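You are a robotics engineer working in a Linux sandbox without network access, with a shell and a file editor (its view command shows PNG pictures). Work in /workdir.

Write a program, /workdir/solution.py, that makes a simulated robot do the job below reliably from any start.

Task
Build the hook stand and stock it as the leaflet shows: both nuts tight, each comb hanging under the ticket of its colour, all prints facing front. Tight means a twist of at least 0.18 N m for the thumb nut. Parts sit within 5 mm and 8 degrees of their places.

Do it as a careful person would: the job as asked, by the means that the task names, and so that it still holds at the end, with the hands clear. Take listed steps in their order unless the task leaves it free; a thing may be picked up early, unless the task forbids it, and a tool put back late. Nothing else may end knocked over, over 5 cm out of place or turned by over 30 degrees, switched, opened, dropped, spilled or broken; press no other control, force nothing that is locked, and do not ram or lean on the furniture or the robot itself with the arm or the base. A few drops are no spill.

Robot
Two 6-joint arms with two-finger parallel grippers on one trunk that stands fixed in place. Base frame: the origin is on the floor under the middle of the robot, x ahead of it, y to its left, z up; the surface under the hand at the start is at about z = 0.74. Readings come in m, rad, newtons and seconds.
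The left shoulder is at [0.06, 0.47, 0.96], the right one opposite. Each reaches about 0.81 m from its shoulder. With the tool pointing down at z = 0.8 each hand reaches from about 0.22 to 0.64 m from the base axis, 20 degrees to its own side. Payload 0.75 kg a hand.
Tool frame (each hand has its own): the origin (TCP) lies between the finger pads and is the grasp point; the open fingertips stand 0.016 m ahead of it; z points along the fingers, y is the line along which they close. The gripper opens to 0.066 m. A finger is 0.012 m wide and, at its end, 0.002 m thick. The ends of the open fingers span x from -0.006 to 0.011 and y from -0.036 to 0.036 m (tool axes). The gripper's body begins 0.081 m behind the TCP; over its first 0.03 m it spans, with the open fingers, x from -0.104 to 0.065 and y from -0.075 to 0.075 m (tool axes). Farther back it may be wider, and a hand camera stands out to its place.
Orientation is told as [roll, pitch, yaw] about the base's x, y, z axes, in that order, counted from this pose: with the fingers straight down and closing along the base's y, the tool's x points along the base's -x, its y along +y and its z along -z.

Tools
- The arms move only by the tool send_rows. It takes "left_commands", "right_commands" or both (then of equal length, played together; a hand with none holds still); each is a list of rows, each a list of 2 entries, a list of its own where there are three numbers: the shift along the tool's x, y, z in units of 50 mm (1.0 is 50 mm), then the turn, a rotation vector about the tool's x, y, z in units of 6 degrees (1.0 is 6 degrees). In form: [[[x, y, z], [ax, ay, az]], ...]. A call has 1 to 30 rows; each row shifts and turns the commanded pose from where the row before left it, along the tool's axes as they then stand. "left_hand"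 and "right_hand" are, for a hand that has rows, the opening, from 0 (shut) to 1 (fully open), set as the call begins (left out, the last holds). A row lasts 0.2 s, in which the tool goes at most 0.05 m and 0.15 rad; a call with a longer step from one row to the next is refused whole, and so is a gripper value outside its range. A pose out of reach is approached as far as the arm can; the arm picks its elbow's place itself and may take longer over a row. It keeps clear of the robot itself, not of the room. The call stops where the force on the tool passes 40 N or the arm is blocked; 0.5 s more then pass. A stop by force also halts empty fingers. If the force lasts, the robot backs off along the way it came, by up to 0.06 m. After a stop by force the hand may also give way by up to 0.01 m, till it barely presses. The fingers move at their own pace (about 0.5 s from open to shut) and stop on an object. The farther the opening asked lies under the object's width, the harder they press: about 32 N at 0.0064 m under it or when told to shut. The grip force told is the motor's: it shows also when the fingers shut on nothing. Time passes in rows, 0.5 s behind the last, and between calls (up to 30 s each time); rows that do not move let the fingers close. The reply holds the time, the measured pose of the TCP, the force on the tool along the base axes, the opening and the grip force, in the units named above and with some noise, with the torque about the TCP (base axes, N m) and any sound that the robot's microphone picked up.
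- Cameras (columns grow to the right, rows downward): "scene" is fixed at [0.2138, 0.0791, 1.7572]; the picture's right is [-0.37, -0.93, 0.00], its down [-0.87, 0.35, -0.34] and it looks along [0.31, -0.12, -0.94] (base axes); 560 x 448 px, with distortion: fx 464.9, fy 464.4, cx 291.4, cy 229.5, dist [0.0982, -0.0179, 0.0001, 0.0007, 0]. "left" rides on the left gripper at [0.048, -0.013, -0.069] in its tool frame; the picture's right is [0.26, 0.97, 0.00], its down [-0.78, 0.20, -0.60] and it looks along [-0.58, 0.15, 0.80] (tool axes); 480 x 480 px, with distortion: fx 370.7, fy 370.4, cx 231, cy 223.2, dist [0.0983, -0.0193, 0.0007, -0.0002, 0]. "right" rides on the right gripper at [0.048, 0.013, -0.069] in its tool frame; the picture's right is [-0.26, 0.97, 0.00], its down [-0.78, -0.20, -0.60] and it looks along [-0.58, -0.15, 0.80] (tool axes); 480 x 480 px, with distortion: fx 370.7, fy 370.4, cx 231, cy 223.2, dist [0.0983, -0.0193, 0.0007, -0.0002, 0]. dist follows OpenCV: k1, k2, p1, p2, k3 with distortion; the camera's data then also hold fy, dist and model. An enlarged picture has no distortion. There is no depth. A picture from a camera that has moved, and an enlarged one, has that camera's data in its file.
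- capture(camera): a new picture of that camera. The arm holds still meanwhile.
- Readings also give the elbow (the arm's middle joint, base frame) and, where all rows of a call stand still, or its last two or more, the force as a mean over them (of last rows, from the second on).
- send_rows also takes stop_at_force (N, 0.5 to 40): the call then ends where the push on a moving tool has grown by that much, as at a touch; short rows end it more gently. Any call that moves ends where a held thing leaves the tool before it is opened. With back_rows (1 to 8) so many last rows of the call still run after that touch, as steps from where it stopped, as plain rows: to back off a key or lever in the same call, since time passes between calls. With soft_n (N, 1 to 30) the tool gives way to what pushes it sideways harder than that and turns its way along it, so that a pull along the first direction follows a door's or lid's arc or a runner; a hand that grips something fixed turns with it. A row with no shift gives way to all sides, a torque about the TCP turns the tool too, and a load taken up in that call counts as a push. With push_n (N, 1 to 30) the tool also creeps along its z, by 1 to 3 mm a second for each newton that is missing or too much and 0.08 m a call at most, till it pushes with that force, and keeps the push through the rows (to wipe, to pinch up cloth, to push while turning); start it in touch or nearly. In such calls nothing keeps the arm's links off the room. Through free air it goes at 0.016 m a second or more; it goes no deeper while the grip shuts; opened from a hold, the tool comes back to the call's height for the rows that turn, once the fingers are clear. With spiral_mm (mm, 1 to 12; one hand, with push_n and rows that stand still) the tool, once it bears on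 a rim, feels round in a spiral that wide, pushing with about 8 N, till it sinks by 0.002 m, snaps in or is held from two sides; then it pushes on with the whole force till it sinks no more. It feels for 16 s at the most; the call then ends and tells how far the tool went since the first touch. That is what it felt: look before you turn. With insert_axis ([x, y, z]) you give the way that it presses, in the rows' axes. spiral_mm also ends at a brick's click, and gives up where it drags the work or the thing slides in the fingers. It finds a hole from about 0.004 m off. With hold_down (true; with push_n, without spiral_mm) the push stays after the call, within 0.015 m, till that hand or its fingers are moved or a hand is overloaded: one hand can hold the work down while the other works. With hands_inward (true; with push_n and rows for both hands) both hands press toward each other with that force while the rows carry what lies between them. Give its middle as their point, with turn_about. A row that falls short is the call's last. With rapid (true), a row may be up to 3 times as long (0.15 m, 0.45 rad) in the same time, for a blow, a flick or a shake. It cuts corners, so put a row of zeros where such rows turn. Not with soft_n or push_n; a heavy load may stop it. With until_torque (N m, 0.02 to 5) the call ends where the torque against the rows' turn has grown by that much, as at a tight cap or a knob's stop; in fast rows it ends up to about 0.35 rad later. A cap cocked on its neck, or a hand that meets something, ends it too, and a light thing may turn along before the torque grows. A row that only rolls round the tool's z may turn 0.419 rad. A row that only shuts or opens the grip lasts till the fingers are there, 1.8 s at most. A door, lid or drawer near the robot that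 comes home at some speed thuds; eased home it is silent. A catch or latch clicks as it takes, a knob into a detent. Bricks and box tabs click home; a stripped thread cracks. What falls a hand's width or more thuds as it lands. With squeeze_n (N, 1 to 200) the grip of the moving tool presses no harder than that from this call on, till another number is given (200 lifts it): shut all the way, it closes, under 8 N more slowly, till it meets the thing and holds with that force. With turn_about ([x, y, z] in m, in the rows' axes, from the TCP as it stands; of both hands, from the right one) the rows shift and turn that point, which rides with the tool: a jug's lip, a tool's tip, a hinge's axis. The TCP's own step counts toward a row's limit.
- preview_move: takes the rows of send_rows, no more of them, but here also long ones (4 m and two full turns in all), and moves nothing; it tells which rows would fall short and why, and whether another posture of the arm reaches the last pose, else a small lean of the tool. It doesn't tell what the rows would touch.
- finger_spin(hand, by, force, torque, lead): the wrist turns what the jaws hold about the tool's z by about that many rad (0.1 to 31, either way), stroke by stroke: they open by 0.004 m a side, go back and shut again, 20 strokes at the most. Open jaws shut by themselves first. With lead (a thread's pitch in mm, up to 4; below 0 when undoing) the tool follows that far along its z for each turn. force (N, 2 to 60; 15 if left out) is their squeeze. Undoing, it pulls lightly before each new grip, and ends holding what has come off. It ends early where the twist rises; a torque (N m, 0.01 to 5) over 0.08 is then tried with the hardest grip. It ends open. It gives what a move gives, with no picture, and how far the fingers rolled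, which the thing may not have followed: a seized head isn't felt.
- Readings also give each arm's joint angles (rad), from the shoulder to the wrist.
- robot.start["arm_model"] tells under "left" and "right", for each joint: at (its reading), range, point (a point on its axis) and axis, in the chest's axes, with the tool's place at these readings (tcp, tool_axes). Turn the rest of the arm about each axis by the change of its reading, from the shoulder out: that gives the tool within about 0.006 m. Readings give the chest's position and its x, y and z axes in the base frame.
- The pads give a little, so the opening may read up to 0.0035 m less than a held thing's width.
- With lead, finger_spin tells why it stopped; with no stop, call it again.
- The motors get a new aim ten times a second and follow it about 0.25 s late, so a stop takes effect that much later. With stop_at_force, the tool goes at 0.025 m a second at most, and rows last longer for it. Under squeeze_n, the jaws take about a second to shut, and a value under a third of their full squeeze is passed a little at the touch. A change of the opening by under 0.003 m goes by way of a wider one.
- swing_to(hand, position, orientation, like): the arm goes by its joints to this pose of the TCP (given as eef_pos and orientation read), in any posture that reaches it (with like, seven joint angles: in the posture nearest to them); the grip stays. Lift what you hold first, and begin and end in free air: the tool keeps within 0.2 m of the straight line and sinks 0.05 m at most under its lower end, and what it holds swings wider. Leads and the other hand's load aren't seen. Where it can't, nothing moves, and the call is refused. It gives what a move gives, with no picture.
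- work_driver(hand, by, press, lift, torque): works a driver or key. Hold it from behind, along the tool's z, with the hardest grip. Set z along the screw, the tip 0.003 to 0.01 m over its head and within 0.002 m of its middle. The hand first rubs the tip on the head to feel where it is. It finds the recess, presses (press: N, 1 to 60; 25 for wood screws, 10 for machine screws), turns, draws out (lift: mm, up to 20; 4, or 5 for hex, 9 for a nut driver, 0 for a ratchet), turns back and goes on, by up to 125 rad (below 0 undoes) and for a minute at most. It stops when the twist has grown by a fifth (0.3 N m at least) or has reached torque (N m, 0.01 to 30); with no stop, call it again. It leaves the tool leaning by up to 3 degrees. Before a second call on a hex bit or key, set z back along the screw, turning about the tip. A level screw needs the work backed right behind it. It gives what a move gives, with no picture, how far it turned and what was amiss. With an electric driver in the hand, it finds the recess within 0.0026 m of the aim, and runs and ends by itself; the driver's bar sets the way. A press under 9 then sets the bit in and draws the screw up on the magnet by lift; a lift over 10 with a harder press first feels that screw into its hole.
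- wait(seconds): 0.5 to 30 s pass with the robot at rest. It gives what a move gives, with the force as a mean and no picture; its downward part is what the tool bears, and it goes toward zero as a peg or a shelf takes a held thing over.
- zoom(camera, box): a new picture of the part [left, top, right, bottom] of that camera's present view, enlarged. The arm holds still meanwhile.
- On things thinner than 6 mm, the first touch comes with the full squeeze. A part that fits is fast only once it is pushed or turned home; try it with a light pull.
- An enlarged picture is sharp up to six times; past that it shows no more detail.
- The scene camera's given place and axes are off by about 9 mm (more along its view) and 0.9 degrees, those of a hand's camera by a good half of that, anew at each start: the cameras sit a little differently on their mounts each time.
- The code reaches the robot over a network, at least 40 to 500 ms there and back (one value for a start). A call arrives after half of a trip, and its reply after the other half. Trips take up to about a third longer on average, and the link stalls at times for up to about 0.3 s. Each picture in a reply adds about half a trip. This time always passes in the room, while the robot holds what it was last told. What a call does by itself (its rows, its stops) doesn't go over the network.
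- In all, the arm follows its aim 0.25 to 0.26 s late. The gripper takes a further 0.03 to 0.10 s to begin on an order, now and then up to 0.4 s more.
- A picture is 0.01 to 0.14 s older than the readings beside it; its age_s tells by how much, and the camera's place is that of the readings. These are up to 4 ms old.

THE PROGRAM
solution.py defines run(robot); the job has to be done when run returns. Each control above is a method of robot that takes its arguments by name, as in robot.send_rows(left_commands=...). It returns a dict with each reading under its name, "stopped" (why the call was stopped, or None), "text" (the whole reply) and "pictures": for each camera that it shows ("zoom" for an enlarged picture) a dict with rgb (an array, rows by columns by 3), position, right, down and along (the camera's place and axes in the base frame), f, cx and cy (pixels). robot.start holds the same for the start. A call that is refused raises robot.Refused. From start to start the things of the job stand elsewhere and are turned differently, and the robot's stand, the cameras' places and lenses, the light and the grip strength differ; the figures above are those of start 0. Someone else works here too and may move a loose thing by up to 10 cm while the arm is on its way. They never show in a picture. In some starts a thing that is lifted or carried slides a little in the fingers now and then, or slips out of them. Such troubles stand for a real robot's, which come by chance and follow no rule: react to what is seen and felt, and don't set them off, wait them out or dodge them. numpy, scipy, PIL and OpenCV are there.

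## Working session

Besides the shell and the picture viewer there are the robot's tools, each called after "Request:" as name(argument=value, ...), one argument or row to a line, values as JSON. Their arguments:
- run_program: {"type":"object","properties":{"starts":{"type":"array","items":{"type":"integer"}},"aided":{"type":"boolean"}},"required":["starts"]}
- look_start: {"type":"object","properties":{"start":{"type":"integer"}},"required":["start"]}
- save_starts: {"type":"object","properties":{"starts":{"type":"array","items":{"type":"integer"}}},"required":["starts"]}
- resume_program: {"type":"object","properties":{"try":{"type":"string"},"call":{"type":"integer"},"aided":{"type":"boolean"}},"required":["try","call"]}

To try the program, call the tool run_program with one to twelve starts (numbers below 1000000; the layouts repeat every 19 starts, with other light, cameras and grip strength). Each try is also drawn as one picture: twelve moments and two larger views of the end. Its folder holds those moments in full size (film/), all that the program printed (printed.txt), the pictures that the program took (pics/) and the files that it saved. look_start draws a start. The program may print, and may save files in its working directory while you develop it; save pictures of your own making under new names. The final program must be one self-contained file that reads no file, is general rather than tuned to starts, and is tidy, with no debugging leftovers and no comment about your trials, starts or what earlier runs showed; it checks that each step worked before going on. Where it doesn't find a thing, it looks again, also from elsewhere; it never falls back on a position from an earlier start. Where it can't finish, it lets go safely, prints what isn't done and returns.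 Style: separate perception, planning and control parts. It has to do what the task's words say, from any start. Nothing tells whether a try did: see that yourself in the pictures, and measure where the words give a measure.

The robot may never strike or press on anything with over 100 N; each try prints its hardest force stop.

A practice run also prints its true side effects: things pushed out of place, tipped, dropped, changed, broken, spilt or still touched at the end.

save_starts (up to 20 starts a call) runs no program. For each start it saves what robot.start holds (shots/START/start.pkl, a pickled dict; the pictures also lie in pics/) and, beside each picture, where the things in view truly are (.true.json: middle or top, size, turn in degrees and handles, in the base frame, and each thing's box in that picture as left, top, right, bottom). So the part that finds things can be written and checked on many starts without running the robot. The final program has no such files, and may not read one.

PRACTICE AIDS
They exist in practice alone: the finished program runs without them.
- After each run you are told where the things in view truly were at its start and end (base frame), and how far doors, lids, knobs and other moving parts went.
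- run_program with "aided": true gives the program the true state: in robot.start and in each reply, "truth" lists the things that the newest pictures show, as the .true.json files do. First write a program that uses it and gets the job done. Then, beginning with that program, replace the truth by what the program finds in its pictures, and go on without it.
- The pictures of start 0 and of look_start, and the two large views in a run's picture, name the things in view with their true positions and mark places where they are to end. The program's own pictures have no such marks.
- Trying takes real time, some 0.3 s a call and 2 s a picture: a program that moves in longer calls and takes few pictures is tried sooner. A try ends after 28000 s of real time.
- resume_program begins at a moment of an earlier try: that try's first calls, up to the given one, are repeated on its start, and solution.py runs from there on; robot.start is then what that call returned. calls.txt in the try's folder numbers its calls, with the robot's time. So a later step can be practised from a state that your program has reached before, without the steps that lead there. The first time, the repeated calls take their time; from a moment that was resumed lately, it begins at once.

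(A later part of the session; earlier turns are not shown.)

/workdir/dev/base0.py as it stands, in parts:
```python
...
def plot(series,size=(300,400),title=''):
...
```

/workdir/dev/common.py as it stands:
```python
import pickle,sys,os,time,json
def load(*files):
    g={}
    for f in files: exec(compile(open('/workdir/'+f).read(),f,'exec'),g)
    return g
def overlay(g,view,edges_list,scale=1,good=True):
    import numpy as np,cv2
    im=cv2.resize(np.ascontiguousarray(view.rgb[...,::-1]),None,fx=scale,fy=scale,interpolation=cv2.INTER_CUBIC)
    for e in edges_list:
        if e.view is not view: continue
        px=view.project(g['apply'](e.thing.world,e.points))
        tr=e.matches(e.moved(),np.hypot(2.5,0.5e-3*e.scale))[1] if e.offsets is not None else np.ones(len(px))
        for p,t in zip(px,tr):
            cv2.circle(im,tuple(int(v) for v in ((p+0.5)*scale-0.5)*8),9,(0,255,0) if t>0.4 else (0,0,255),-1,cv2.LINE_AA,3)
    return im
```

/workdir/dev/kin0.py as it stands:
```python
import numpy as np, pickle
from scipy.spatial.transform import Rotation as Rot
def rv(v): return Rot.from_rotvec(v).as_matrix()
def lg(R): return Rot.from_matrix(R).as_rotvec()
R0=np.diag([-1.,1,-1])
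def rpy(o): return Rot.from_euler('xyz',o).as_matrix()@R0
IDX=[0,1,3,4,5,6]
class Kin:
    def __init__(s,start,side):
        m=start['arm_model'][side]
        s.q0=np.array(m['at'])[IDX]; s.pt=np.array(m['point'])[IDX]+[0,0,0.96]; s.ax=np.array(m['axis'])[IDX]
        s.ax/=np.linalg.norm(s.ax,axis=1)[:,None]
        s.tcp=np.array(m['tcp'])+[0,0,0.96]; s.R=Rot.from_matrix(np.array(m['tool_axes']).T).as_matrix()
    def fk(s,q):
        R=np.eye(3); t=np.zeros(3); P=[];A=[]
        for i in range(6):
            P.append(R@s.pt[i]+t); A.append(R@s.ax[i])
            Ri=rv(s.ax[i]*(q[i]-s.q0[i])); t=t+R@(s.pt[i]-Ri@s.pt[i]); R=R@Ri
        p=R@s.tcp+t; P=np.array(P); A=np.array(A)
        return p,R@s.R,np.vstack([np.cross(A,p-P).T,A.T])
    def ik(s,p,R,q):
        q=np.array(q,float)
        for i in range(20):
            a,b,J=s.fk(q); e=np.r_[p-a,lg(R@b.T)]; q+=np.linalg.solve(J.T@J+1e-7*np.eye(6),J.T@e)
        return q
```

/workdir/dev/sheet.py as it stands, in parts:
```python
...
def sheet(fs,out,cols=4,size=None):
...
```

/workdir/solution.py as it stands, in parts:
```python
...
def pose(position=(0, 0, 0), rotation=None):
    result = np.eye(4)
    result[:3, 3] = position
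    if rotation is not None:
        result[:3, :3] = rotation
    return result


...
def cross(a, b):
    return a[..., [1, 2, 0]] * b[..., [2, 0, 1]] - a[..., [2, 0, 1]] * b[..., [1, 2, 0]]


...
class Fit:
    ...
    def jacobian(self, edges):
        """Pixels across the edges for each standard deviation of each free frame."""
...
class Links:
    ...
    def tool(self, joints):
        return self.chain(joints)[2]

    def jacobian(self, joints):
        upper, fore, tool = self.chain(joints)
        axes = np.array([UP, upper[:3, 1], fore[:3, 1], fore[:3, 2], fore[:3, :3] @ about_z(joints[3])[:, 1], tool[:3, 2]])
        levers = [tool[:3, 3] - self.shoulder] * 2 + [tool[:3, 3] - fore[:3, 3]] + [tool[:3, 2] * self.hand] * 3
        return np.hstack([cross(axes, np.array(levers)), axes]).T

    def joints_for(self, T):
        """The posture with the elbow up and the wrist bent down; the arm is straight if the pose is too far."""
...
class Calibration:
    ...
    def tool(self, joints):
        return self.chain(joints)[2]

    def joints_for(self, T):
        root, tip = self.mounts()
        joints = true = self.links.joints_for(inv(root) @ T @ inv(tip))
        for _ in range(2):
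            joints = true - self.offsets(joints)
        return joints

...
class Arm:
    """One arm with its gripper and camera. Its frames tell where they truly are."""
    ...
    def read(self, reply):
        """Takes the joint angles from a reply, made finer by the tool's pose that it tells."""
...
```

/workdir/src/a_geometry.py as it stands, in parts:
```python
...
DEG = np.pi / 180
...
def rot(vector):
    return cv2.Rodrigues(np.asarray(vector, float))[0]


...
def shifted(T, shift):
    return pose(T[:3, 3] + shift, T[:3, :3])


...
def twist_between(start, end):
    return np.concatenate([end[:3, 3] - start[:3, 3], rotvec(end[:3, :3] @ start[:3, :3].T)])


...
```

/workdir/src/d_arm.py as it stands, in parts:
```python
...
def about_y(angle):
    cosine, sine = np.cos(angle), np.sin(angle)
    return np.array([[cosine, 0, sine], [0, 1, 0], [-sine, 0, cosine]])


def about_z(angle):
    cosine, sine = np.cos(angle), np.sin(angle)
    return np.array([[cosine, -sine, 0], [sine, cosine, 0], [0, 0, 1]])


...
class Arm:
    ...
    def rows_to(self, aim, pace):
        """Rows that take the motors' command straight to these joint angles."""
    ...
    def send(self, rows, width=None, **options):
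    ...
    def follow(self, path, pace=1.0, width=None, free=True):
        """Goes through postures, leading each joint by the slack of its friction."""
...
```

```bash
cd /workdir; cat > /tmp/t.py <<'E'
import sys; sys.path.insert(0,'dev')
from base0 import *
rec=pickle.load(open('dev/rec4.pkl','rb'))
np.set_printoptions(precision=1,suppress=True,linewidth=200)
for r in rec:
    if r['mode'] is not None: print(r['mode'],(r['qm']-r['qc'])*1e3)
log=pickle.load(open('runs/008_start8/log.pkl','rb'))
for side,q0,c,q1,r in log[:75]:
    print(side[0],'lead',(c-q0)*1e3,'moved',(q1-q0)*1e3,'left',(c-q1)*1e3, r[side+'_ft_force'])
E
python3 /tmp/t.py
```

```text
0 [-2.7 10.   0.   5.4  6.1 -4.7]
0 [-1.4  8.1 -2.1  4.   7.4 -2.9]
0 [ -4.    6.6  -5.2   5.8   8.2 -10.8]
0 [ -2.4  10.5 -10.    5.9  10.3  -5.4]
0 [-2.3 12.1 -6.2  4.9 11.6 -4.3]
0 [ -1.4  12.7 -12.4   6.5  12.4  -4.7]
0 [ -1.   14.4 -13.7   2.9  15.4  -2.4]
0 [ -1.8  17.1 -21.6   3.9  15.   -6.1]
1 [ -3.1  17.8 -16.2   7.   15.3  -8.6]
1 [ -4.1  14.  -15.2   6.4  11.8  -7.5]
1 [ -2.   12.6 -16.7   1.2  15.4  -2.9]
1 [ -1.3  13.6 -16.    1.2  16.9  -2.1]
1 [ -1.6  14.4 -13.7   7.9  11.5  -2.8]
1 [ -3.4  11.9 -17.4   3.1  16.2  -2.5]
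1 [ -3.2  17.6 -18.4   9.6  14.6  -6.3]
1 [ -3.5  12.2 -14.    4.6  14.1  -6. ]
2 [ -3.1  10.4 -16.4   3.9  10.   -7.5]
2 [ -5.1   6.4  -9.3   7.2   4.6 -10.9]
2 [-3.5 12.9 -7.   3.5  4.4 -9.6]
2 [-3.9  5.4 -4.6  1.9  2.6 -9.6]
2 [ -7.2   9.4 -11.9   7.5   4.1 -16. ]
2 [ -8.4   7.7  -5.9  16.7   4.3 -23.7]
2 [ -6.4   2.5  -7.   16.    3.4 -19.1]
2 [ -7.3   3.4  -4.7  19.6   0.1 -24.5]
l lead [-515.2  951.2 -814.5    8.1 -122.7 -515.3] moved [-508.   945.2 -804.5    4.7 -118.6 -504.8] left [ -7.2   6.  -10.    3.4  -4.1 -10.4] [-10.0, 9.8, -3.1]
l lead [  5.2 -27.1  -6.8 -12.7  -5.8  -4.9] moved [  0.9   0.9  -9.9  -5.3  -0.1 -10.6] left [  4.3 -28.    3.1  -7.3  -5.7   5.7] [1.3, -0.9, -4.1]
l lead [  4.3 -28.   13.1  -7.3  -5.7  10.7] moved [  0.2 -12.2   4.5 -10.3  -4.6   5.3] left [  4.1 -15.8   8.6   3.   -1.1   5.4] [11.4, -10.4, 1.6]
l lead [  6.7 -16.4   9.7  -2.5  -2.5   2.5] moved [ 0.1 -2.4  5.7  1.4 -2.   3. ] left [  6.7 -14.    4.   -3.9  -0.5  -0.5] [12.3, -12.0, 3.5]
l lead [  6.  -14.4   6.   -2.5  -0.5  -0.5] moved [ 4.1 -1.8  4.5 -0.  -2.6  3.2] left [  1.9 -12.6   1.5  -2.5   2.2  -3.6] [11.6, -11.2, 2.9]
l lead [-12.9  18.  -11.3  19.   11.7 -15.7] moved [-10.   -0.5  -7.1  21.4   5.4 -12.6] left [-2.9 18.5 -4.2 -2.4  6.3 -3.1] [-10.1, 8.0, -5.4]
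l lead [-2.9 18.5  5.8 -7.4  6.3 -3.1] moved [-1.4  2.6 -1.1 -6.8 11.4 -2.5] left [-1.5 15.9  6.8 -0.5 -5.1 -0.6] [-8.0, 8.6, -2.6]
l lead [ 4.5 19.8 -9.6 -2.5  2.5 -0.6] moved [  2.1   5.8 -10.4  -5.6   4.6   0.7] left [ 2.3 14.   0.8  3.1 -2.1 -1.3] [-11.1, 9.7, -3.5]
l lead [ -3.6 -19.9  17.2  10.1 -14.7   3.7] moved [ -3.9  -1.5  15.5  12.6 -19.9  -0.3] left [  0.2 -18.4   1.8  -2.5   5.1   4. ] [12.9, -11.2, 2.0]
l lead [ -2.2 -22.2   8.2   2.5  -2.5   2.5] moved [ 0.2 -5.2  1.5 -0.1 -0.5  0.2] left [ -2.4 -16.9   6.8   2.6  -2.    2.3] [10.2, -9.5, 0.2]
l lead [ -2.3 -17.5   7.3   2.5  -2.    2.3] moved [-0.1 -0.4 -0.3 -0.   0.7 -0.1] left [ -2.2 -17.1   7.6   2.5  -2.7   2.4] [8.9, -7.7, -0.7]
l lead [ -1.9 -16.8   7.    2.5  -2.5   2.4] moved [-0.2 -3.9  4.  -0.  -0.1 -0.2] left [ -1.7 -12.9   3.    2.5  -2.4   2.6] [12.6, -11.5, 2.3]
l lead [ 3.  16.7 -6.6  2.5 -2.4  2.5] moved [-0.   0.2  2.   3.6 -3.1  1.5] left [ 3.  16.5 -8.6 -1.1  0.8  1. ] [-0.1, -0.2, 1.0]
l lead [  2.6  24.5 -16.8  -9.5  12.5   5.5] moved [-0.6 -1.4 -1.5 -4.2  7.4 -0. ] left [  3.2  26.  -15.3  -5.2   5.1   5.5] [-10.1, 9.8, -4.4]
l lead [ -3.2  23.8 -12.5  -2.5   2.5   2.5] moved [ -0.5   9.5 -12.4  -4.8   8.    2.1] left [-2.7 14.3 -0.1  2.3 -5.5  0.4] [-8.9, 9.5, -3.3]
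l lead [ 4.6 19.2 -7.5 -2.5  2.5  0.4] moved [ 5.1  3.9 -1.8 -4.2 -0.6  6.6] left [-0.5 15.3 -5.7  1.7  3.1 -6.2] [-11.1, 9.3, -3.2]
l lead [  2.7 -16.   -5.8  -6.8   3.1 -11.9] moved [  0.9   0.9 -10.4  -1.6   5.2 -16. ] left [  1.8 -16.9   4.6  -5.2  -2.2   4.1] [-3.4, 3.8, -5.9]
l lead [-4.5 15.8 10.3 -2.5  2.5 -2.5] moved [-4.1  1.8  3.5  0.1  0.3 -1. ] left [-0.4 14.   6.8 -2.6  2.2 -1.5] [1.9, -2.2, 4.3]
l lead [  4.5 -15.8   6.6  -2.5   2.2  -1.5] moved [ 0.8 -0.4  6.7  0.1 -2.  -0.2] left [  3.7 -15.4  -0.1  -2.6   4.2  -1.3] [7.9, -9.1, 2.5]
l lead [  5.1 -18.3  -5.6  -5.3  -5.5  10.3] moved [ 4.8  0.3 -3.5 -5.7  0.5  4.4] left [  0.3 -18.6  -2.1   0.3  -6.    5.9] [-2.0, 0.5, -4.8]
l lead [ -3.3 -16.6  -5.2  -2.5  -2.5   2.5] moved [-0.5 -1.4  0.2  0.  -1.4  7.4] left [ -2.8 -15.1  -5.4  -2.5  -1.1  -4.9] [0.8, 0.1, -3.6]
l lead [ -2.5  18.8  26.   -2.5 -27.2   2.8] moved [ -2.5  -0.7  27.6   1.8 -37.5  -2.4] left [-0.  19.4 -1.6 -4.3 10.3  5.1] [2.3, -1.5, 4.5]
l lead [ -8.9 -35.1  11.8  -2.5  -2.5   2.5] moved [ -7.7 -11.    3.9  -1.6   1.4   2.5] left [ -1.2 -24.1   8.   -0.9  -3.9   0. ] [12.1, -11.6, 2.0]
l lead [ -4.   18.6 -23.7   9.6  26.2 -11.6] moved [ -3.5   0.1  -6.6  11.8  17.5 -12.2] left [ -0.4  18.5 -17.   -2.1   8.7   0.6] [-7.4, 7.8, -5.2]
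l lead [ -2.7  14.8 -11.3   2.5   2.5  -2.5] moved [ -0.3  -0.8 -12.6   1.2   4.9  -0.4] left [-2.4 15.6  1.3  1.3 -2.4 -2.1] [-9.2, 8.8, -5.5]
l lead [-3.  18.4  6.8  1.3  2.5 -2.1] moved [-0.   0.6  0.1 -0.7  1.4  0.1] left [-3.  17.8  6.7  1.9  1.1 -2.1] [3.3, -3.0, 3.1]
l lead [-2.7 18.5  5.5  1.9  1.1 -2.1] moved [-0.   3.3  0.6  0.2  6.  -0. ] left [-2.7 15.2  4.9  1.8 -4.9 -2.1] [-6.9, 6.4, -1.7]
l lead [ -2.7  18.5 -10.2   1.8   1.1  -2.1] moved [-0.5  1.1 -4.4 -2.2 -1.4  0.8] left [-2.3 17.4 -5.9  4.   2.5 -2.9] [-9.6, 10.0, -3.8]
l lead [ 3.8 16.9 -4.8  2.5  2.5 -2.5] moved [ 3.4  5.4 -4.4  0.1  1.7  3.4] left [ 0.4 11.5 -0.4  2.4  0.8 -5.9] [-10.1, 9.2, -4.6]
l lead [ -4.6 -17.2   7.9   2.4   0.8  -2.5] moved [-3.  -0.   0.4 -0.1 -0.3 -3. ] left [ -1.6 -17.2   7.5   2.5   1.1   0.5] [5.1, -4.2, -1.5]
l lead [ -2.5  18.8  25.9   2.5 -27.2   0.5] moved [ -2.4  -1.   26.5   2.1 -30.4  -1.8] left [-0.1 19.9 -0.6  0.4  3.2  2.2] [3.5, -2.8, 5.3]
l lead [-148.1  429.7 -590.5 -470.8 -366.8 3116.7] moved [-144.   426.4 -602.  -462.6 -348.9 3109.5] left [ -4.1   3.2  11.5  -8.2 -17.9   7.2] [-12.0, 17.7, -3.2]
l lead [  3.   21.7 -21.9  -2.5  -2.5   2.5] moved [  0.2   7.9 -19.3  -1.1   1.    2.2] left [ 2.8 13.8 -2.6 -1.4 -3.5  0.3] [-13.9, 17.9, -3.2]
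l lead [ -3.9  29.7 -37.6  16.4  27.4 -28.1] moved [ -2.4  11.6 -25.4  15.6  13.1 -21.6] left [ -1.4  18.1 -12.1   0.8  14.3  -6.5] [-15.4, 19.6, -4.6]
l lead [  3.6  18.1 -12.1  -4.2  14.3  -6.5] moved [ -0.2  10.7 -23.8  -3.3  22.3 -10.4] left [ 3.8  7.4 11.7 -0.9 -7.9  3.9] [-7.9, 8.8, -1.1]
l lead [  4.9 -16.    8.6  -2.5   2.5  -2.5] moved [ 1.3 -2.  27.3 -0.1 -8.3  0.1] left [  3.6 -14.  -18.8  -2.4  10.8  -2.6] [11.8, -15.9, 0.8]
l lead [  2.5 -20.6 -15.7   4.2  -4.7   8.8] moved [  0.5  -0.9 -16.7   3.   -2.2   5.9] left [  2.  -19.7   1.    1.2  -2.5   2.9] [-1.1, 0.1, -6.4]
l lead [ -3.4 -19.3  10.1   2.5  -2.5   2.5] moved [-0.5 -2.   1.3  5.1 -1.8  0.8] left [ -2.9 -17.2   8.8  -2.6  -0.7   1.7] [15.1, -19.0, 0.7]
l lead [ -4.4 -18.6  10.4   2.5  -0.7   1.7] moved [-2.3 -4.4  6.6  0.5 -0.3 -0.3] left [ -2.1 -14.2   3.8   2.   -0.4   1.9] [18.0, -21.1, 3.3]
l lead [ -5.6 -40.1  56.3 -19.9 -39.1  29. ] moved [ -3.4 -18.7  38.2 -16.9 -26.4  22.5] left [ -2.2 -21.4  18.1  -3.  -12.7   6.5] [17.3, -22.2, 2.1]
l lead [  3.4 -15.6   6.   -2.5  -2.5   2.5] moved [ 2.  -4.2  6.6 -2.9 -1.8  6.1] left [  1.5 -11.4  -0.6   0.4  -0.7  -3.6] [5.4, -7.3, -2.2]
l lead [ 1.1 17.3 -7.6  0.4 -0.7  2.5] moved [-0.1  0.3  1.4 -2.6 -7.9  4.4] left [ 1.2 17.  -9.   3.1  7.3 -1.9] [-1.0, 1.3, 0.3]
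l lead [  1.  -16.6   9.7   2.5  -0.7   2.5] moved [ 0.4 -1.   9.8 -0.9 -3.3 -4.2] left [  0.6 -15.6  -0.1   3.4   2.7   6.7] [16.2, -21.4, 3.0]
l lead [ -3.  -17.7  -5.6   2.5  -0.7   2.5] moved [ 0.5 -0.5 -9.2  1.8  6.4 -3.1] left [ -3.5 -17.2   3.6   0.7  -7.1   5.6] [-0.3, 1.7, -5.5]
l lead [-3.5 16.2  6.   0.7 -2.5  2.5] moved [-0.9 -1.  -5.1  0.6  1.9  4.3] left [-2.6 17.2 11.   0.  -4.4 -1.8] [1.8, -2.6, 1.7]
l lead [-2.6 18.2  8.7  0.  -2.5  2.5] moved [-0.6 -0.6  8.4 -1.6 -2.7  0.7] left [-2.  18.8  0.3  1.6  0.2  1.8] [1.9, -2.9, 1.7]
l lead [ 3.2 17.2 -6.   1.6  0.2  1.8] moved [ 0.   1.2 -0.3  0.3 -4.3 -1.4] left [ 3.2 16.  -5.7  1.2  4.6  3.2] [7.4, -8.5, 4.4]
l lead [ 5.4 16.1 -5.3 -4.7 10.1 -5.8] moved [ 1.1  0.6  0.1 -1.6  3.3 -7.1] left [ 4.3 15.6 -5.5 -3.1  6.8  1.3] [2.7, -4.8, 1.6]
l lead [  3.8 -16.5   9.   -2.5   2.5  -2.5] moved [ 2.1 -1.5 10.9 -4.7  7.9 -0.7] left [  1.7 -15.   -1.9   2.2  -5.4  -1.8] [14.3, -18.7, 1.9]
l lead [  1.5  17.1 -16.3   6.6  -6.1   7. ] moved [ 1.6 -0.8 -9.3  7.5 -6.2  8.6] left [-0.  17.9 -7.  -0.9  0.2 -1.6] [-12.2, 15.4, -3.1]
l lead [-5.4 16.1  5.7  2.5 -2.5  2.5] moved [-2.3  2.  -4.6  3.1 -2.9 -3.8] left [-3.1 14.2 10.3 -0.6  0.4  6.3] [-7.1, 7.8, -1.7]
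l lead [ 3.  15.9  7.6 -9.   8.   2.2] moved [  0.8  -1.    5.7 -11.1   4.5   3.1] left [ 2.3 16.9  1.9  2.1  3.5 -0.9] [-4.8, 4.8, 0.1]
l lead [ 3.4 16.4 -6.2 -2.5  2.5  2.5] moved [ 2.   3.6 -9.3 -3.7  2.4 -0.3] left [ 1.4 12.8  3.1  1.2  0.1  2.8] [2.8, -4.2, 3.6]
l lead [ 1.5 14.8 10.1 -2.5  0.1  2.5] moved [ 0.7  1.2 16.3 -3.  -4.3  6. ] left [ 0.8 13.6 -6.2  0.5  4.4 -3.5] [-0.5, 0.6, 1.4]
l lead [ -5.4 -18.  -15.2  13.8   5.5 -11.5] moved [ -1.   -0.7 -21.8  16.1  10.9 -13.6] left [ -4.4 -17.3   6.6  -2.3  -5.5   2. ] [-4.2, 5.8, -6.1]
l lead [  7.2 -29.3  39.7 -21.7 -19.3  20.3] moved [  2.9 -12.7  47.5 -20.7 -30.4  14.4] left [  4.2 -16.7  -7.7  -1.   11.1   5.9] [14.8, -19.0, 1.6]
l lead [  3.6 -23.5   7.3  -2.5  -2.5   2.5] moved [ 1.9  0.8 -6.5 -0.9 14.  -1.8] left [  1.6 -24.3  13.7  -1.6 -16.5   4.3] [-1.0, 0.9, -6.6]
l lead [  1.4 -17.5 -11.3   4.9  -2.9   7.6] moved [  0.9   0.9 -24.3   1.9   4.5   0.9] left [  0.5 -18.4  13.    3.   -7.4   6.7] [-2.1, 1.1, -6.4]
l lead [ -3.6 -18.4  23.    3.   -7.4   6.7] moved [  1.2  -9.8  26.5  -1.2 -12.9   9.5] left [-4.9 -8.5 -3.5  4.2  5.5 -2.8] [15.9, -18.9, 2.4]
l lead [-5.  17.1  5.9  2.5 -2.5  2.5] moved [-3.1  0.5  5.5  3.1  0.4  2.4] left [-1.9 16.6  0.4 -0.6 -2.9  0.1] [-3.4, 5.0, -0.2]
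l lead [ -2.7  16.4 -10.    2.5  -2.5   0.1] moved [-0.3  0.4 -5.2  3.   1.2 -1. ] left [-2.4 16.  -4.8 -0.5 -3.7  1.2] [-6.8, 10.5, -1.8]
l lead [  3.5  20.7 -13.8  -6.8   8.9  -9.1] moved [  0.2   1.7 -13.8  -1.9  12.3 -11.3] left [ 3.3 19.  -0.  -4.9 -3.4  2.1] [-13.3, 16.1, -5.2]
l lead [ 3.1 21.6 -6.5 -2.5  2.5 -2.5] moved [-0.3 -1.3  3.   0.  -7.3  1.5] left [ 3.4 22.9 -9.4 -2.5  9.8 -4. ] [1.6, -4.4, 3.4]
l lead [  2.5 -15.8  33.2  -9.8 -26.8  17.1] moved [ 1.  -0.3  2.2 -4.3 -5.5  7.1] left [  1.5 -15.5  31.   -5.5 -21.3  10. ] [8.8, -11.3, 4.3]
l lead [ -9.2  32.9 -33.4  25.7  16.5 -20.4] moved [ -6.5  14.7   6.7  21.7 -10.  -11.6] left [ -2.7  18.2 -40.1   4.   26.5  -8.9] [-12.9, 19.2, -3.3]
l lead [ -2.7  18.2 -40.1   4.   26.5  -8.9] moved [  0.    7.7 -41.2  -0.9  30.6  -3.3] left [-2.7 10.5  1.1  4.9 -4.2 -5.6] [-14.5, 18.2, -4.4]
l lead [  3.4 -15.7  -6.3   2.5   2.5  -2.5] moved [  0.9   1.7 -25.8   7.3  14.8 -10.6] left [  2.5 -17.3  19.5  -4.8 -12.3   8.1] [-1.2, 2.3, -2.8]
l lead [-3.4 20.6 10.9  2.5  2.5 -2.5] moved [ 0.6  4.9 15.  -5.9 -4.4  4.1] left [-4.  15.7 -4.1  8.4  6.9 -6.6] [3.8, -3.3, 5.1]
l lead [ -4.2 -26.1  21.9   3.5 -19.6   5.9] moved [  0.2  -0.6  19.1  -1.6 -19.    8.5] left [ -4.5 -25.5   2.8   5.1  -0.6  -2.6] [15.8, -18.8, 2.0]
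l lead [ -4.5 -25.5  -7.2   5.1   4.4  -7.6] moved [-3.5 -5.3  4.4  1.4 -5.6 -1.1] left [ -1.  -20.3 -11.6   3.7  10.   -6.5] [3.2, -3.0, -4.2]
l lead [  3.8 -23.9   6.7   2.5   2.5  -2.5] moved [ 1.2 -7.1  0.9  1.8  1.1 -4.2] left [  2.6 -16.8   5.8   0.7   1.4   1.7] [12.2, -15.7, -0.3]
l lead [  2.2 -16.7   4.8   0.7   1.4  -2.5] moved [ 0.3  0.4 -2.6  0.2  6.2 -4.7] left [  1.9 -17.1   7.3   0.5  -4.8   2.2] [5.7, -8.2, -3.8]
l lead [  1.9 -16.1  33.8  -9.5 -27.3  16.6] moved [  0.2  -3.8  20.   -6.4 -22.2  15.6] left [  1.7 -12.3  13.7  -3.   -5.    1. ] [17.2, -20.6, 2.8]
l lead [  505.5  -590.7   751.6   578.8   138.8 -1227.8] moved [  516.2  -588.    767.4   547.6   113.1 -1209.2] left [-10.6  -2.7 -15.8  31.2  25.7 -18.6] [13.6, -5.7, 1.4]
l lead [-10.8  26.3 -19.7  21.5  17.8  -9.5] moved [ -8.2   3.7  -8.1  21.1  12.  -12.9] left [ -2.6  22.6 -11.7   0.4   5.8   3.3] [-11.5, 5.4, -4.1]
```

```bash
cd /workdir; cat > /tmp/t.py <<'E'
import sys; sys.path.insert(0,'dev')
from base0 import *
g=load('solution.py'); Arm=g['Arm']
log=pickle.load(open('runs/007_start0/log.pkl','rb'))
class R: start=pickle.load(open('shots/0/start.pkl','rb'))
A=Arm(R,'left'); rec=[]
for l in log:
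    if l['kind']=='move' and 'q' in l:
        A.read(l['r']); qc=A.links.joints_for(pose(l['p'],l['R'])); J=A.links.jacobian(A.joints); T=A.links.tool(A.joints)
        F=np.array(l['r']['left_ft_force']); M=np.array(l['r']['left_wrist_torque'])
        Jw=J[:3]+np.cross(J[3:].T,-0.2*T[:3,2]).T
        rec.append((l.get('j',6+l.get('mode',0)),(qc-A.joints)*1e3,Jw.T@F,J.T@np.r_[F,M],F,M))
j=np.array([r[0] for r in rec]); lag,tw,tf,F,M=[np.array([r[k] for r in rec]) for k in range(1,6)]
ims=[]
for k in range(3):
    s=j<3
    X=np.c_[F,M,np.ones(len(F))][s]; c=np.linalg.lstsq(X,lag[s,k],rcond=None)[0]; print(k,c,(X@c-lag[s,k]).std(),lag[s,k].std())
    for t in (tw,tf):
        c2=np.polyfit(t[s,k],lag[s,k],1); print('   ',c2,(np.polyval(c2,t[s,k])-lag[s,k]).std())
    ims.append(plot([(np.arange(len(j)),lag[:,k]),(np.arange(len(j)),np.c_[F,M,np.ones(len(F))]@c)],size=(330,1700),title=f'j{k}'))
sheet(ims,'pics/a.png',1)
print(M[50:80].T)
E
rm -f pics/a.png; python3 /tmp/t.py
```

```text
0 [-0.93 -1.13  0.2  -6.67  2.69  4.6  -0.55] 1.912802199913088 2.152257283969432
    [-2.97 -0.59] 1.9947152714885936
    [-2.44 -0.52] 2.0008790513957395
1 [ -0.99   1.05   3.97   1.47  -1.25 -19.82  -1.14] 2.8387373686931348 11.6570976093485
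    [-8.92 -1.21] 2.8388382030115284
    [-5.78  1.85] 9.810792815883428
2 [  0.61  -0.17   0.83  -3.41 -16.79  13.89   2.38] 2.490974135128299 4.287036403984654
    [-2.65  1.37] 3.4657903143562074
    [-1.55  1.78] 3.078955277807178
[[ 0.02  0.    0.02  0.12 -0.1   0.16 -0.08 -0.14  0.1  -0.16  0.07  0.08 -0.12  0.18 -0.13  0.01  0.09 -0.05  0.14 -0.03 -0.18  0.22 -0.14  0.08 -0.04  0.14 -0.2   0.14 -0.17  0.16]
 [ 0.1   0.05  0.21  0.26  0.01  0.26 -0.14 -0.03  0.21 -0.18  0.09  0.04 -0.19  0.21 -0.09 -0.07  0.12 -0.08  0.23  0.02 -0.16  0.17 -0.22  0.05 -0.02  0.17 -0.19  0.19 -0.21  0.16]
 [-0.03  0.02  0.05  0.04 -0.04  0.05 -0.01  0.02  0.04 -0.06  0.01 -0.01 -0.05  0.02  0.    0.02  0.01  0.02  0.05  0.04 -0.01  0.03 -0.05  0.01 -0.01  0.02 -0.02  0.02 -0.02  0.03]]
```

View /workdir/pics/a.png

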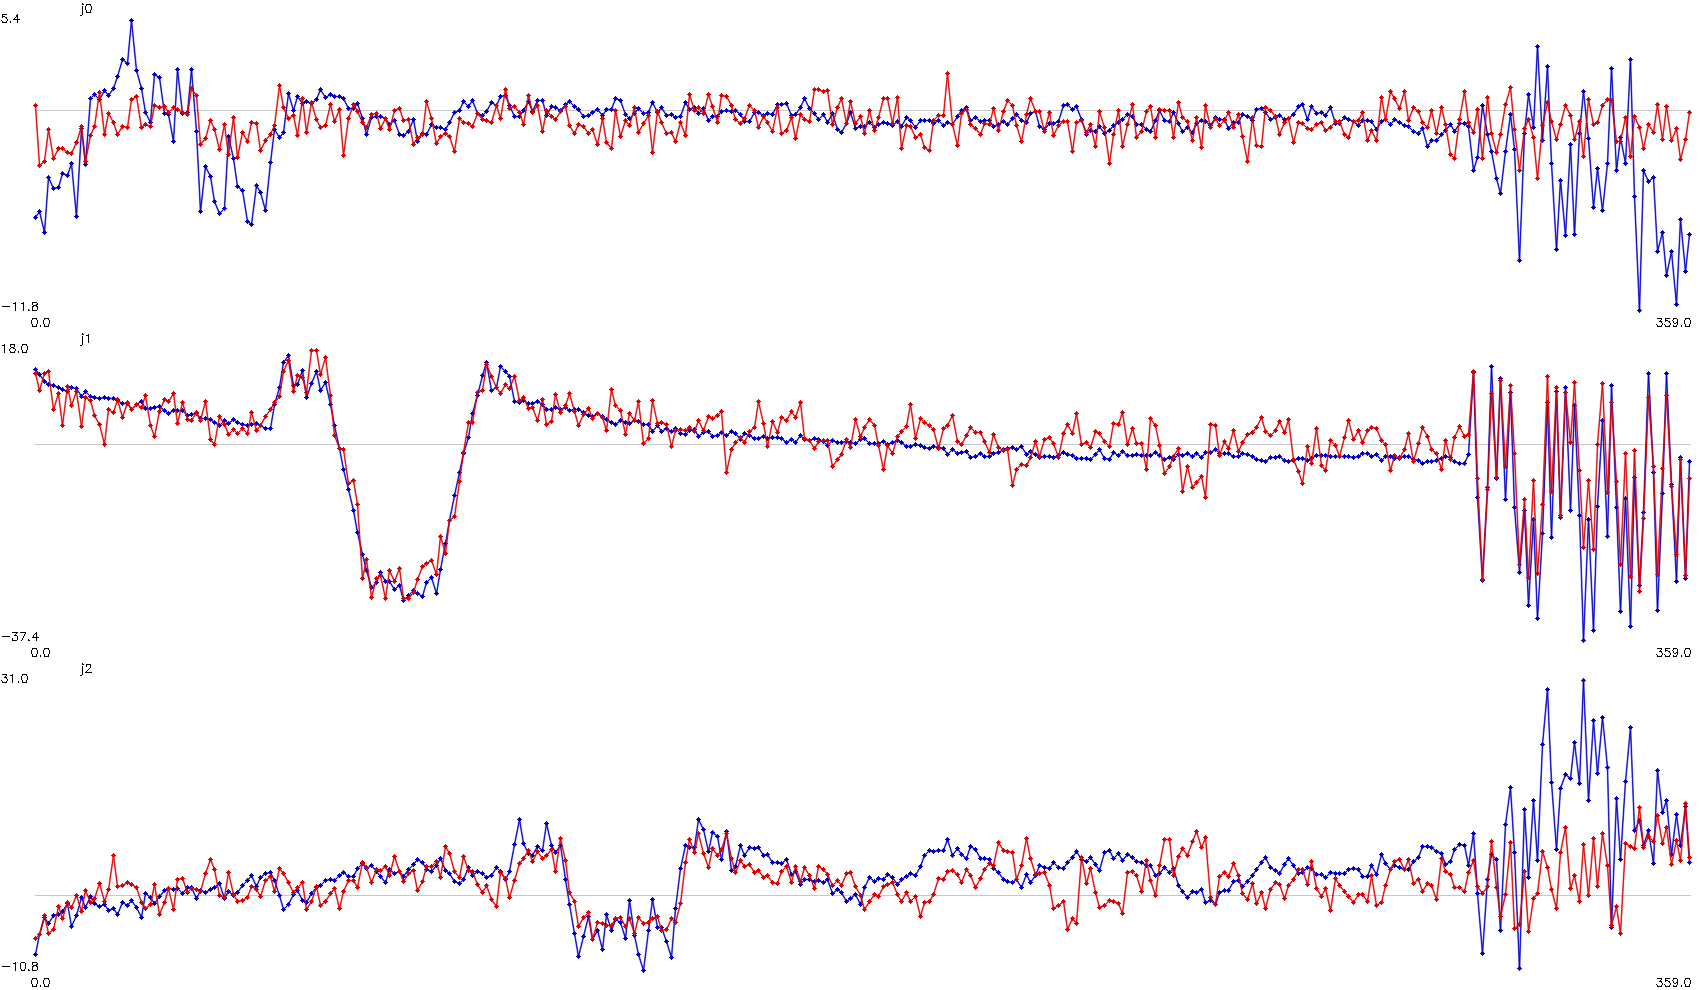

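```bash
cd /workdir; cat > exp/e6.py <<'E'
import pickle,time
def run(robot):
    np.set_printoptions(precision=1,suppress=True,linewidth=200)
    L=Arm(robot,'left'); R=Arm(robot,'right'); log=[]
    def P(x,y,z,tilt=0,az=0,roll=0): return pose((x,y,z),about_z(az*DEG)@about_y(np.pi-tilt*DEG)@about_z(roll*DEG))
    R.follow([R.calibration.joints_for(P(.25,-.42,1.05))])
    def rep(t):
        print(f'{t:14s}',round(L.reply['time_s'],1),(L.command-L.joints)*1e3,twist_between(L.links.tool(L.joints),L.links.tool(L.command))*1e3,L.reply['left_ft_force'],L.reply['left_wrist_torque'])
    def go(q,pace=1): L.send(L.rows_to(q,pace))
    A=L.links.joints_for(P(.40,-.1,.98,40,-90,90)); B=L.links.joints_for(P(.5,.3,1.0,15,0,90))
    for pace in (1,.4):
      for q in (A,B):
        go(q,pace); rep('long'); print(L.reply['text']) if pace==1 else 0
        for k in range(2): L.send([L.STILL]*3); rep('still')
        L.read(robot.wait(seconds=5)); rep('wait')
        for k in range(3):
            L.send([[[0,0,.1],[0,0,0]],[[0,0,-.1],[0,0,0]]]*3); rep('dither z')
        for k in range(2):
            L.send([[[0,0,0],[0,0,.5]],[[0,0,0],[0,0,-.5]]]*3); rep('dither roll')
        for k in range(2):
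            L.send([[[0,0,0],[.5,0,0]],[[0,0,0],[-.5,0,0]]]*3); rep('dither rx')
    print(robot.preview_move(left_commands=[[[0,0,.1],[0,0,0]]]))
    for ax in range(3):
        for sg in (1,-1):
            for k in range(7):
                w=np.eye(3)[ax]*sg*.008; T=L.links.tool(L.command)@pose(rotation=rot(w)); go(L.links.joints_for(T)); rep(f'turn {ax} {sg}')
    for ax in range(3):
        for sg in (1,-1):
            for k in range(8):
                T=shifted(L.links.tool(L.command),np.eye(3)[ax]*sg*.0004); go(L.links.joints_for(T)); rep(f'shift {ax} {sg}')
E
cat src/a_geometry.py src/b_parts.py src/c_vision.py src/d_arm.py exp/e6.py > solution.py
```

```text
(no output)
```

Request:
run_program(
  starts=[8],
  aided=true,
)

```text
start 8: the program ran to its end; ended at 199 s after 138 calls; force stops 0; side effects: none; picture: runs/009_start8/film.png
truly, at the start (base frame, m): hook stand base middle [0.543, 0.086, 0.762], turned -89.0 degrees; upright middle [0.605, 0.345, 0.829], turned -90.0 degrees; upright middle [0.605, 0.405, 0.829], turned -90.0 degrees; dotted back panel middle [0.47, 0.48, 0.812], turned 0.0 degrees; hook bar middle [0.396, 0.1, 0.751], turned -91.0 degrees; display hook middle [0.384, -0.133, 0.779], turned -90.0 degrees; green comb middle [0.597, -0.235, 0.801], turned -90.0 degrees; green ticket middle [0.415, 0.34, 0.766], turned -90.0 degrees; display hook middle [0.384, -0.185, 0.779], turned -90.0 degrees; pink comb middle [0.517, -0.155, 0.801], turned -90.0 degrees; pink ticket middle [0.495, 0.34, 0.766], turned -90.0 degrees; display hook middle [0.384, -0.237, 0.779], turned -90.0 degrees; orange comb middle [0.597, -0.155, 0.801], turned -90.0 degrees; orange ticket middle [0.415, 0.41, 0.766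], turned -90.0 degrees; display hook middle [0.384, -0.289, 0.779], turned -90.0 degrees; purple comb middle [0.517, -0.235, 0.801], turned -90.0 degrees
truly, at the end (base frame, m): hook stand base middle [0.543, 0.086, 0.762], turned -89.0 degrees; upright middle [0.605, 0.345, 0.829], turned -90.0 degrees; upright middle [0.605, 0.405, 0.829], turned -90.0 degrees; dotted back panel middle [0.47, 0.48, 0.812], turned 0.0 degrees; hook bar middle [0.396, 0.1, 0.751], turned -91.0 degrees; display hook middle [0.384, -0.133, 0.779], turned -90.0 degrees; green comb middle [0.597, -0.235, 0.801], turned -90.0 degrees; green ticket middle [0.415, 0.34, 0.766], turned -90.0 degrees; display hook middle [0.384, -0.185, 0.779], turned -90.0 degrees; pink comb middle [0.517, -0.155, 0.801], turned -90.0 degrees; pink ticket middle [0.495, 0.34, 0.766], turned -90.0 degrees; display hook middle [0.384, -0.237, 0.779], turned -90.0 degrees; orange comb middle [0.597, -0.155, 0.801], turned -90.0 degrees; orange ticket middle [0.415, 0.41, 0.766], turned -90.0 degrees; display hook middle [0.384, -0.289, 0.779], turned -90.0 degrees; purple comb middle [0.517, -0.235, 0.801], turned -90.0 degrees
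 0.3] [4.0, -1.8, -1.1] [0.02, -0.01, -0.02]
shift 1 -1     182.6 [ -7.2  -9.   -3.6  10.7   2.2 -10.2] [ -0.3  -1.4   5.6   3.  -13.8   1.2] [5.6, -2.3, 1.9] [0.12, 0.18, -0.01]
shift 1 -1     183.5 [-6.7 -8.6 -4.2 10.4  2.3 -8.7] [ -0.1  -1.3   5.6   3.1 -13.8   0.3] [3.9, -0.8, -0.3] [-0.01, -0.03, -0.05]
shift 1 -1     184.4 [-7.2 -7.7 -6.2 10.5  3.3 -9. ] [  0.1  -1.6   5.8   3.  -13.8   0.3] [3.7, -1.0, 0.0] [0.0, 0.0, -0.06]
shift 2 1      185.3 [-6.3 -7.5 -6.8 12.   4.5 -8.2] [  0.3  -0.9   5.9   5.  -13.8   0.2] [-0.9, 1.3, -4.1] [-0.02, -0.1, -0.06]
shift 2 1      186.3 [-6.  -7.5 -7.5 11.9  5.1 -7.8] [  0.4  -0.8   6.1   5.  -13.8   0.2] [-0.4, 0.4, -3.9] [-0.12, -0.29, 0.01]
shift 2 1      187.2 [-5.5 -8.4 -6.5 10.9  2.4 -7.4] [  0.6  -0.9   6.3   3.  -15.8   0.2] [-4.4, 2.8, -5.1] [-0.12, -0.3, -0.03]
shift 2 1      188.1 [-5.8 -8.  -7.5 11.9  5.5 -7.6] [  0.3  -0.7   6.3   5.  -13.8   0.2] [-4.6, 1.9, -5.1] [-0.12, -0.25, -0.03]
shift 2 1      189.0 [-5.2 -8.1 -7.7  9.9  5.  -6.6] [  0.4  -0.8   6.4   3.  -13.8   0.3] [-4.7, 2.0, -5.1] [-0.1, -0.27, 0.0]
shift 2 1      189.9 [-5.7 -7.5 -9.2 11.8  6.7 -7.2] [  0.5  -0.7   6.6   5.  -13.8   0.2] [-4.9, 1.9, -3.2] [-0.08, -0.28, -0.02]
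shift 2 1      190.9 [-5.8 -8.1 -8.7 11.8  6.9 -7.4] [  0.3  -0.7   6.7   5.  -13.8   0.2] [-3.6, 0.3, -3.9] [-0.1, -0.19, -0.01]
shift 2 1      191.8 [-5.7 -7.9 -9.6 11.7  7.6 -7.2] [  0.4  -0.7   6.9   5.  -13.8   0.2] [-0.6, 0.4, -3.8] [-0.08, -0.25, -0.01]
shift 2 -1     192.7 [-5.4 -8.2 -7.2 11.8  5.5 -7.1] [  0.3  -0.5   6.3   5.  -13.8   0.2] [-0.1, 0.5, -2.7] [-0.08, -0.24, -0.01]
shift 2 -1     193.7 [-5.1 -6.8 -7.5 10.9  6.  -6.5] [  0.3  -0.5   5.7   5.  -11.9   0.2] [0.6, 0.0, -1.2] [-0.01, -0.09, -0.05]
shift 2 -1     194.7 [-4.9 -6.7 -6.  10.9  4.4 -6.5] [  0.3  -0.4   5.2   5.  -11.9   0.3] [1.2, -1.3, -1.1] [0.0, -0.12, 0.03]
shift 2 -1     195.6 [-4.9 -6.4 -4.7 11.   2.9 -6.7] [  0.3  -0.4   4.7   5.  -11.9   0.3] [3.7, -0.3, -0.5] [0.0, 0.05, 0.03]
shift 2 -1     196.6 [-4.9 -6.2 -3.6 11.   1.6 -6.8] [  0.3  -0.4   4.3   5.  -11.9   0.3] [4.4, -1.9, 2.0] [0.14, 0.27, 0.01]
shift 2 -1     197.5 [-4.8 -5.7 -3.  11.   0.5 -6.9] [  0.4  -0.4   3.9   5.  -11.8   0.3] [4.6, -2.3, 1.6] [0.1, 0.24, -0.03]
shift 2 -1     198.4 [-4.8 -5.5 -2.  11.1 -0.7 -7. ] [  0.4  -0.4   3.5   5.  -11.8   0.3] [4.0, -1.9, 1.3] [0.1, 0.26, 0.02]
shift 2 -1     199.3 [-5.3 -5.6 -0.6 12.7 -0.1 -7.8] [  0.   -0.2   3.1   7.  -10.8   0.3] [5.7, -2.8, 3.0] [0.12, 0.26, 0.02]
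```

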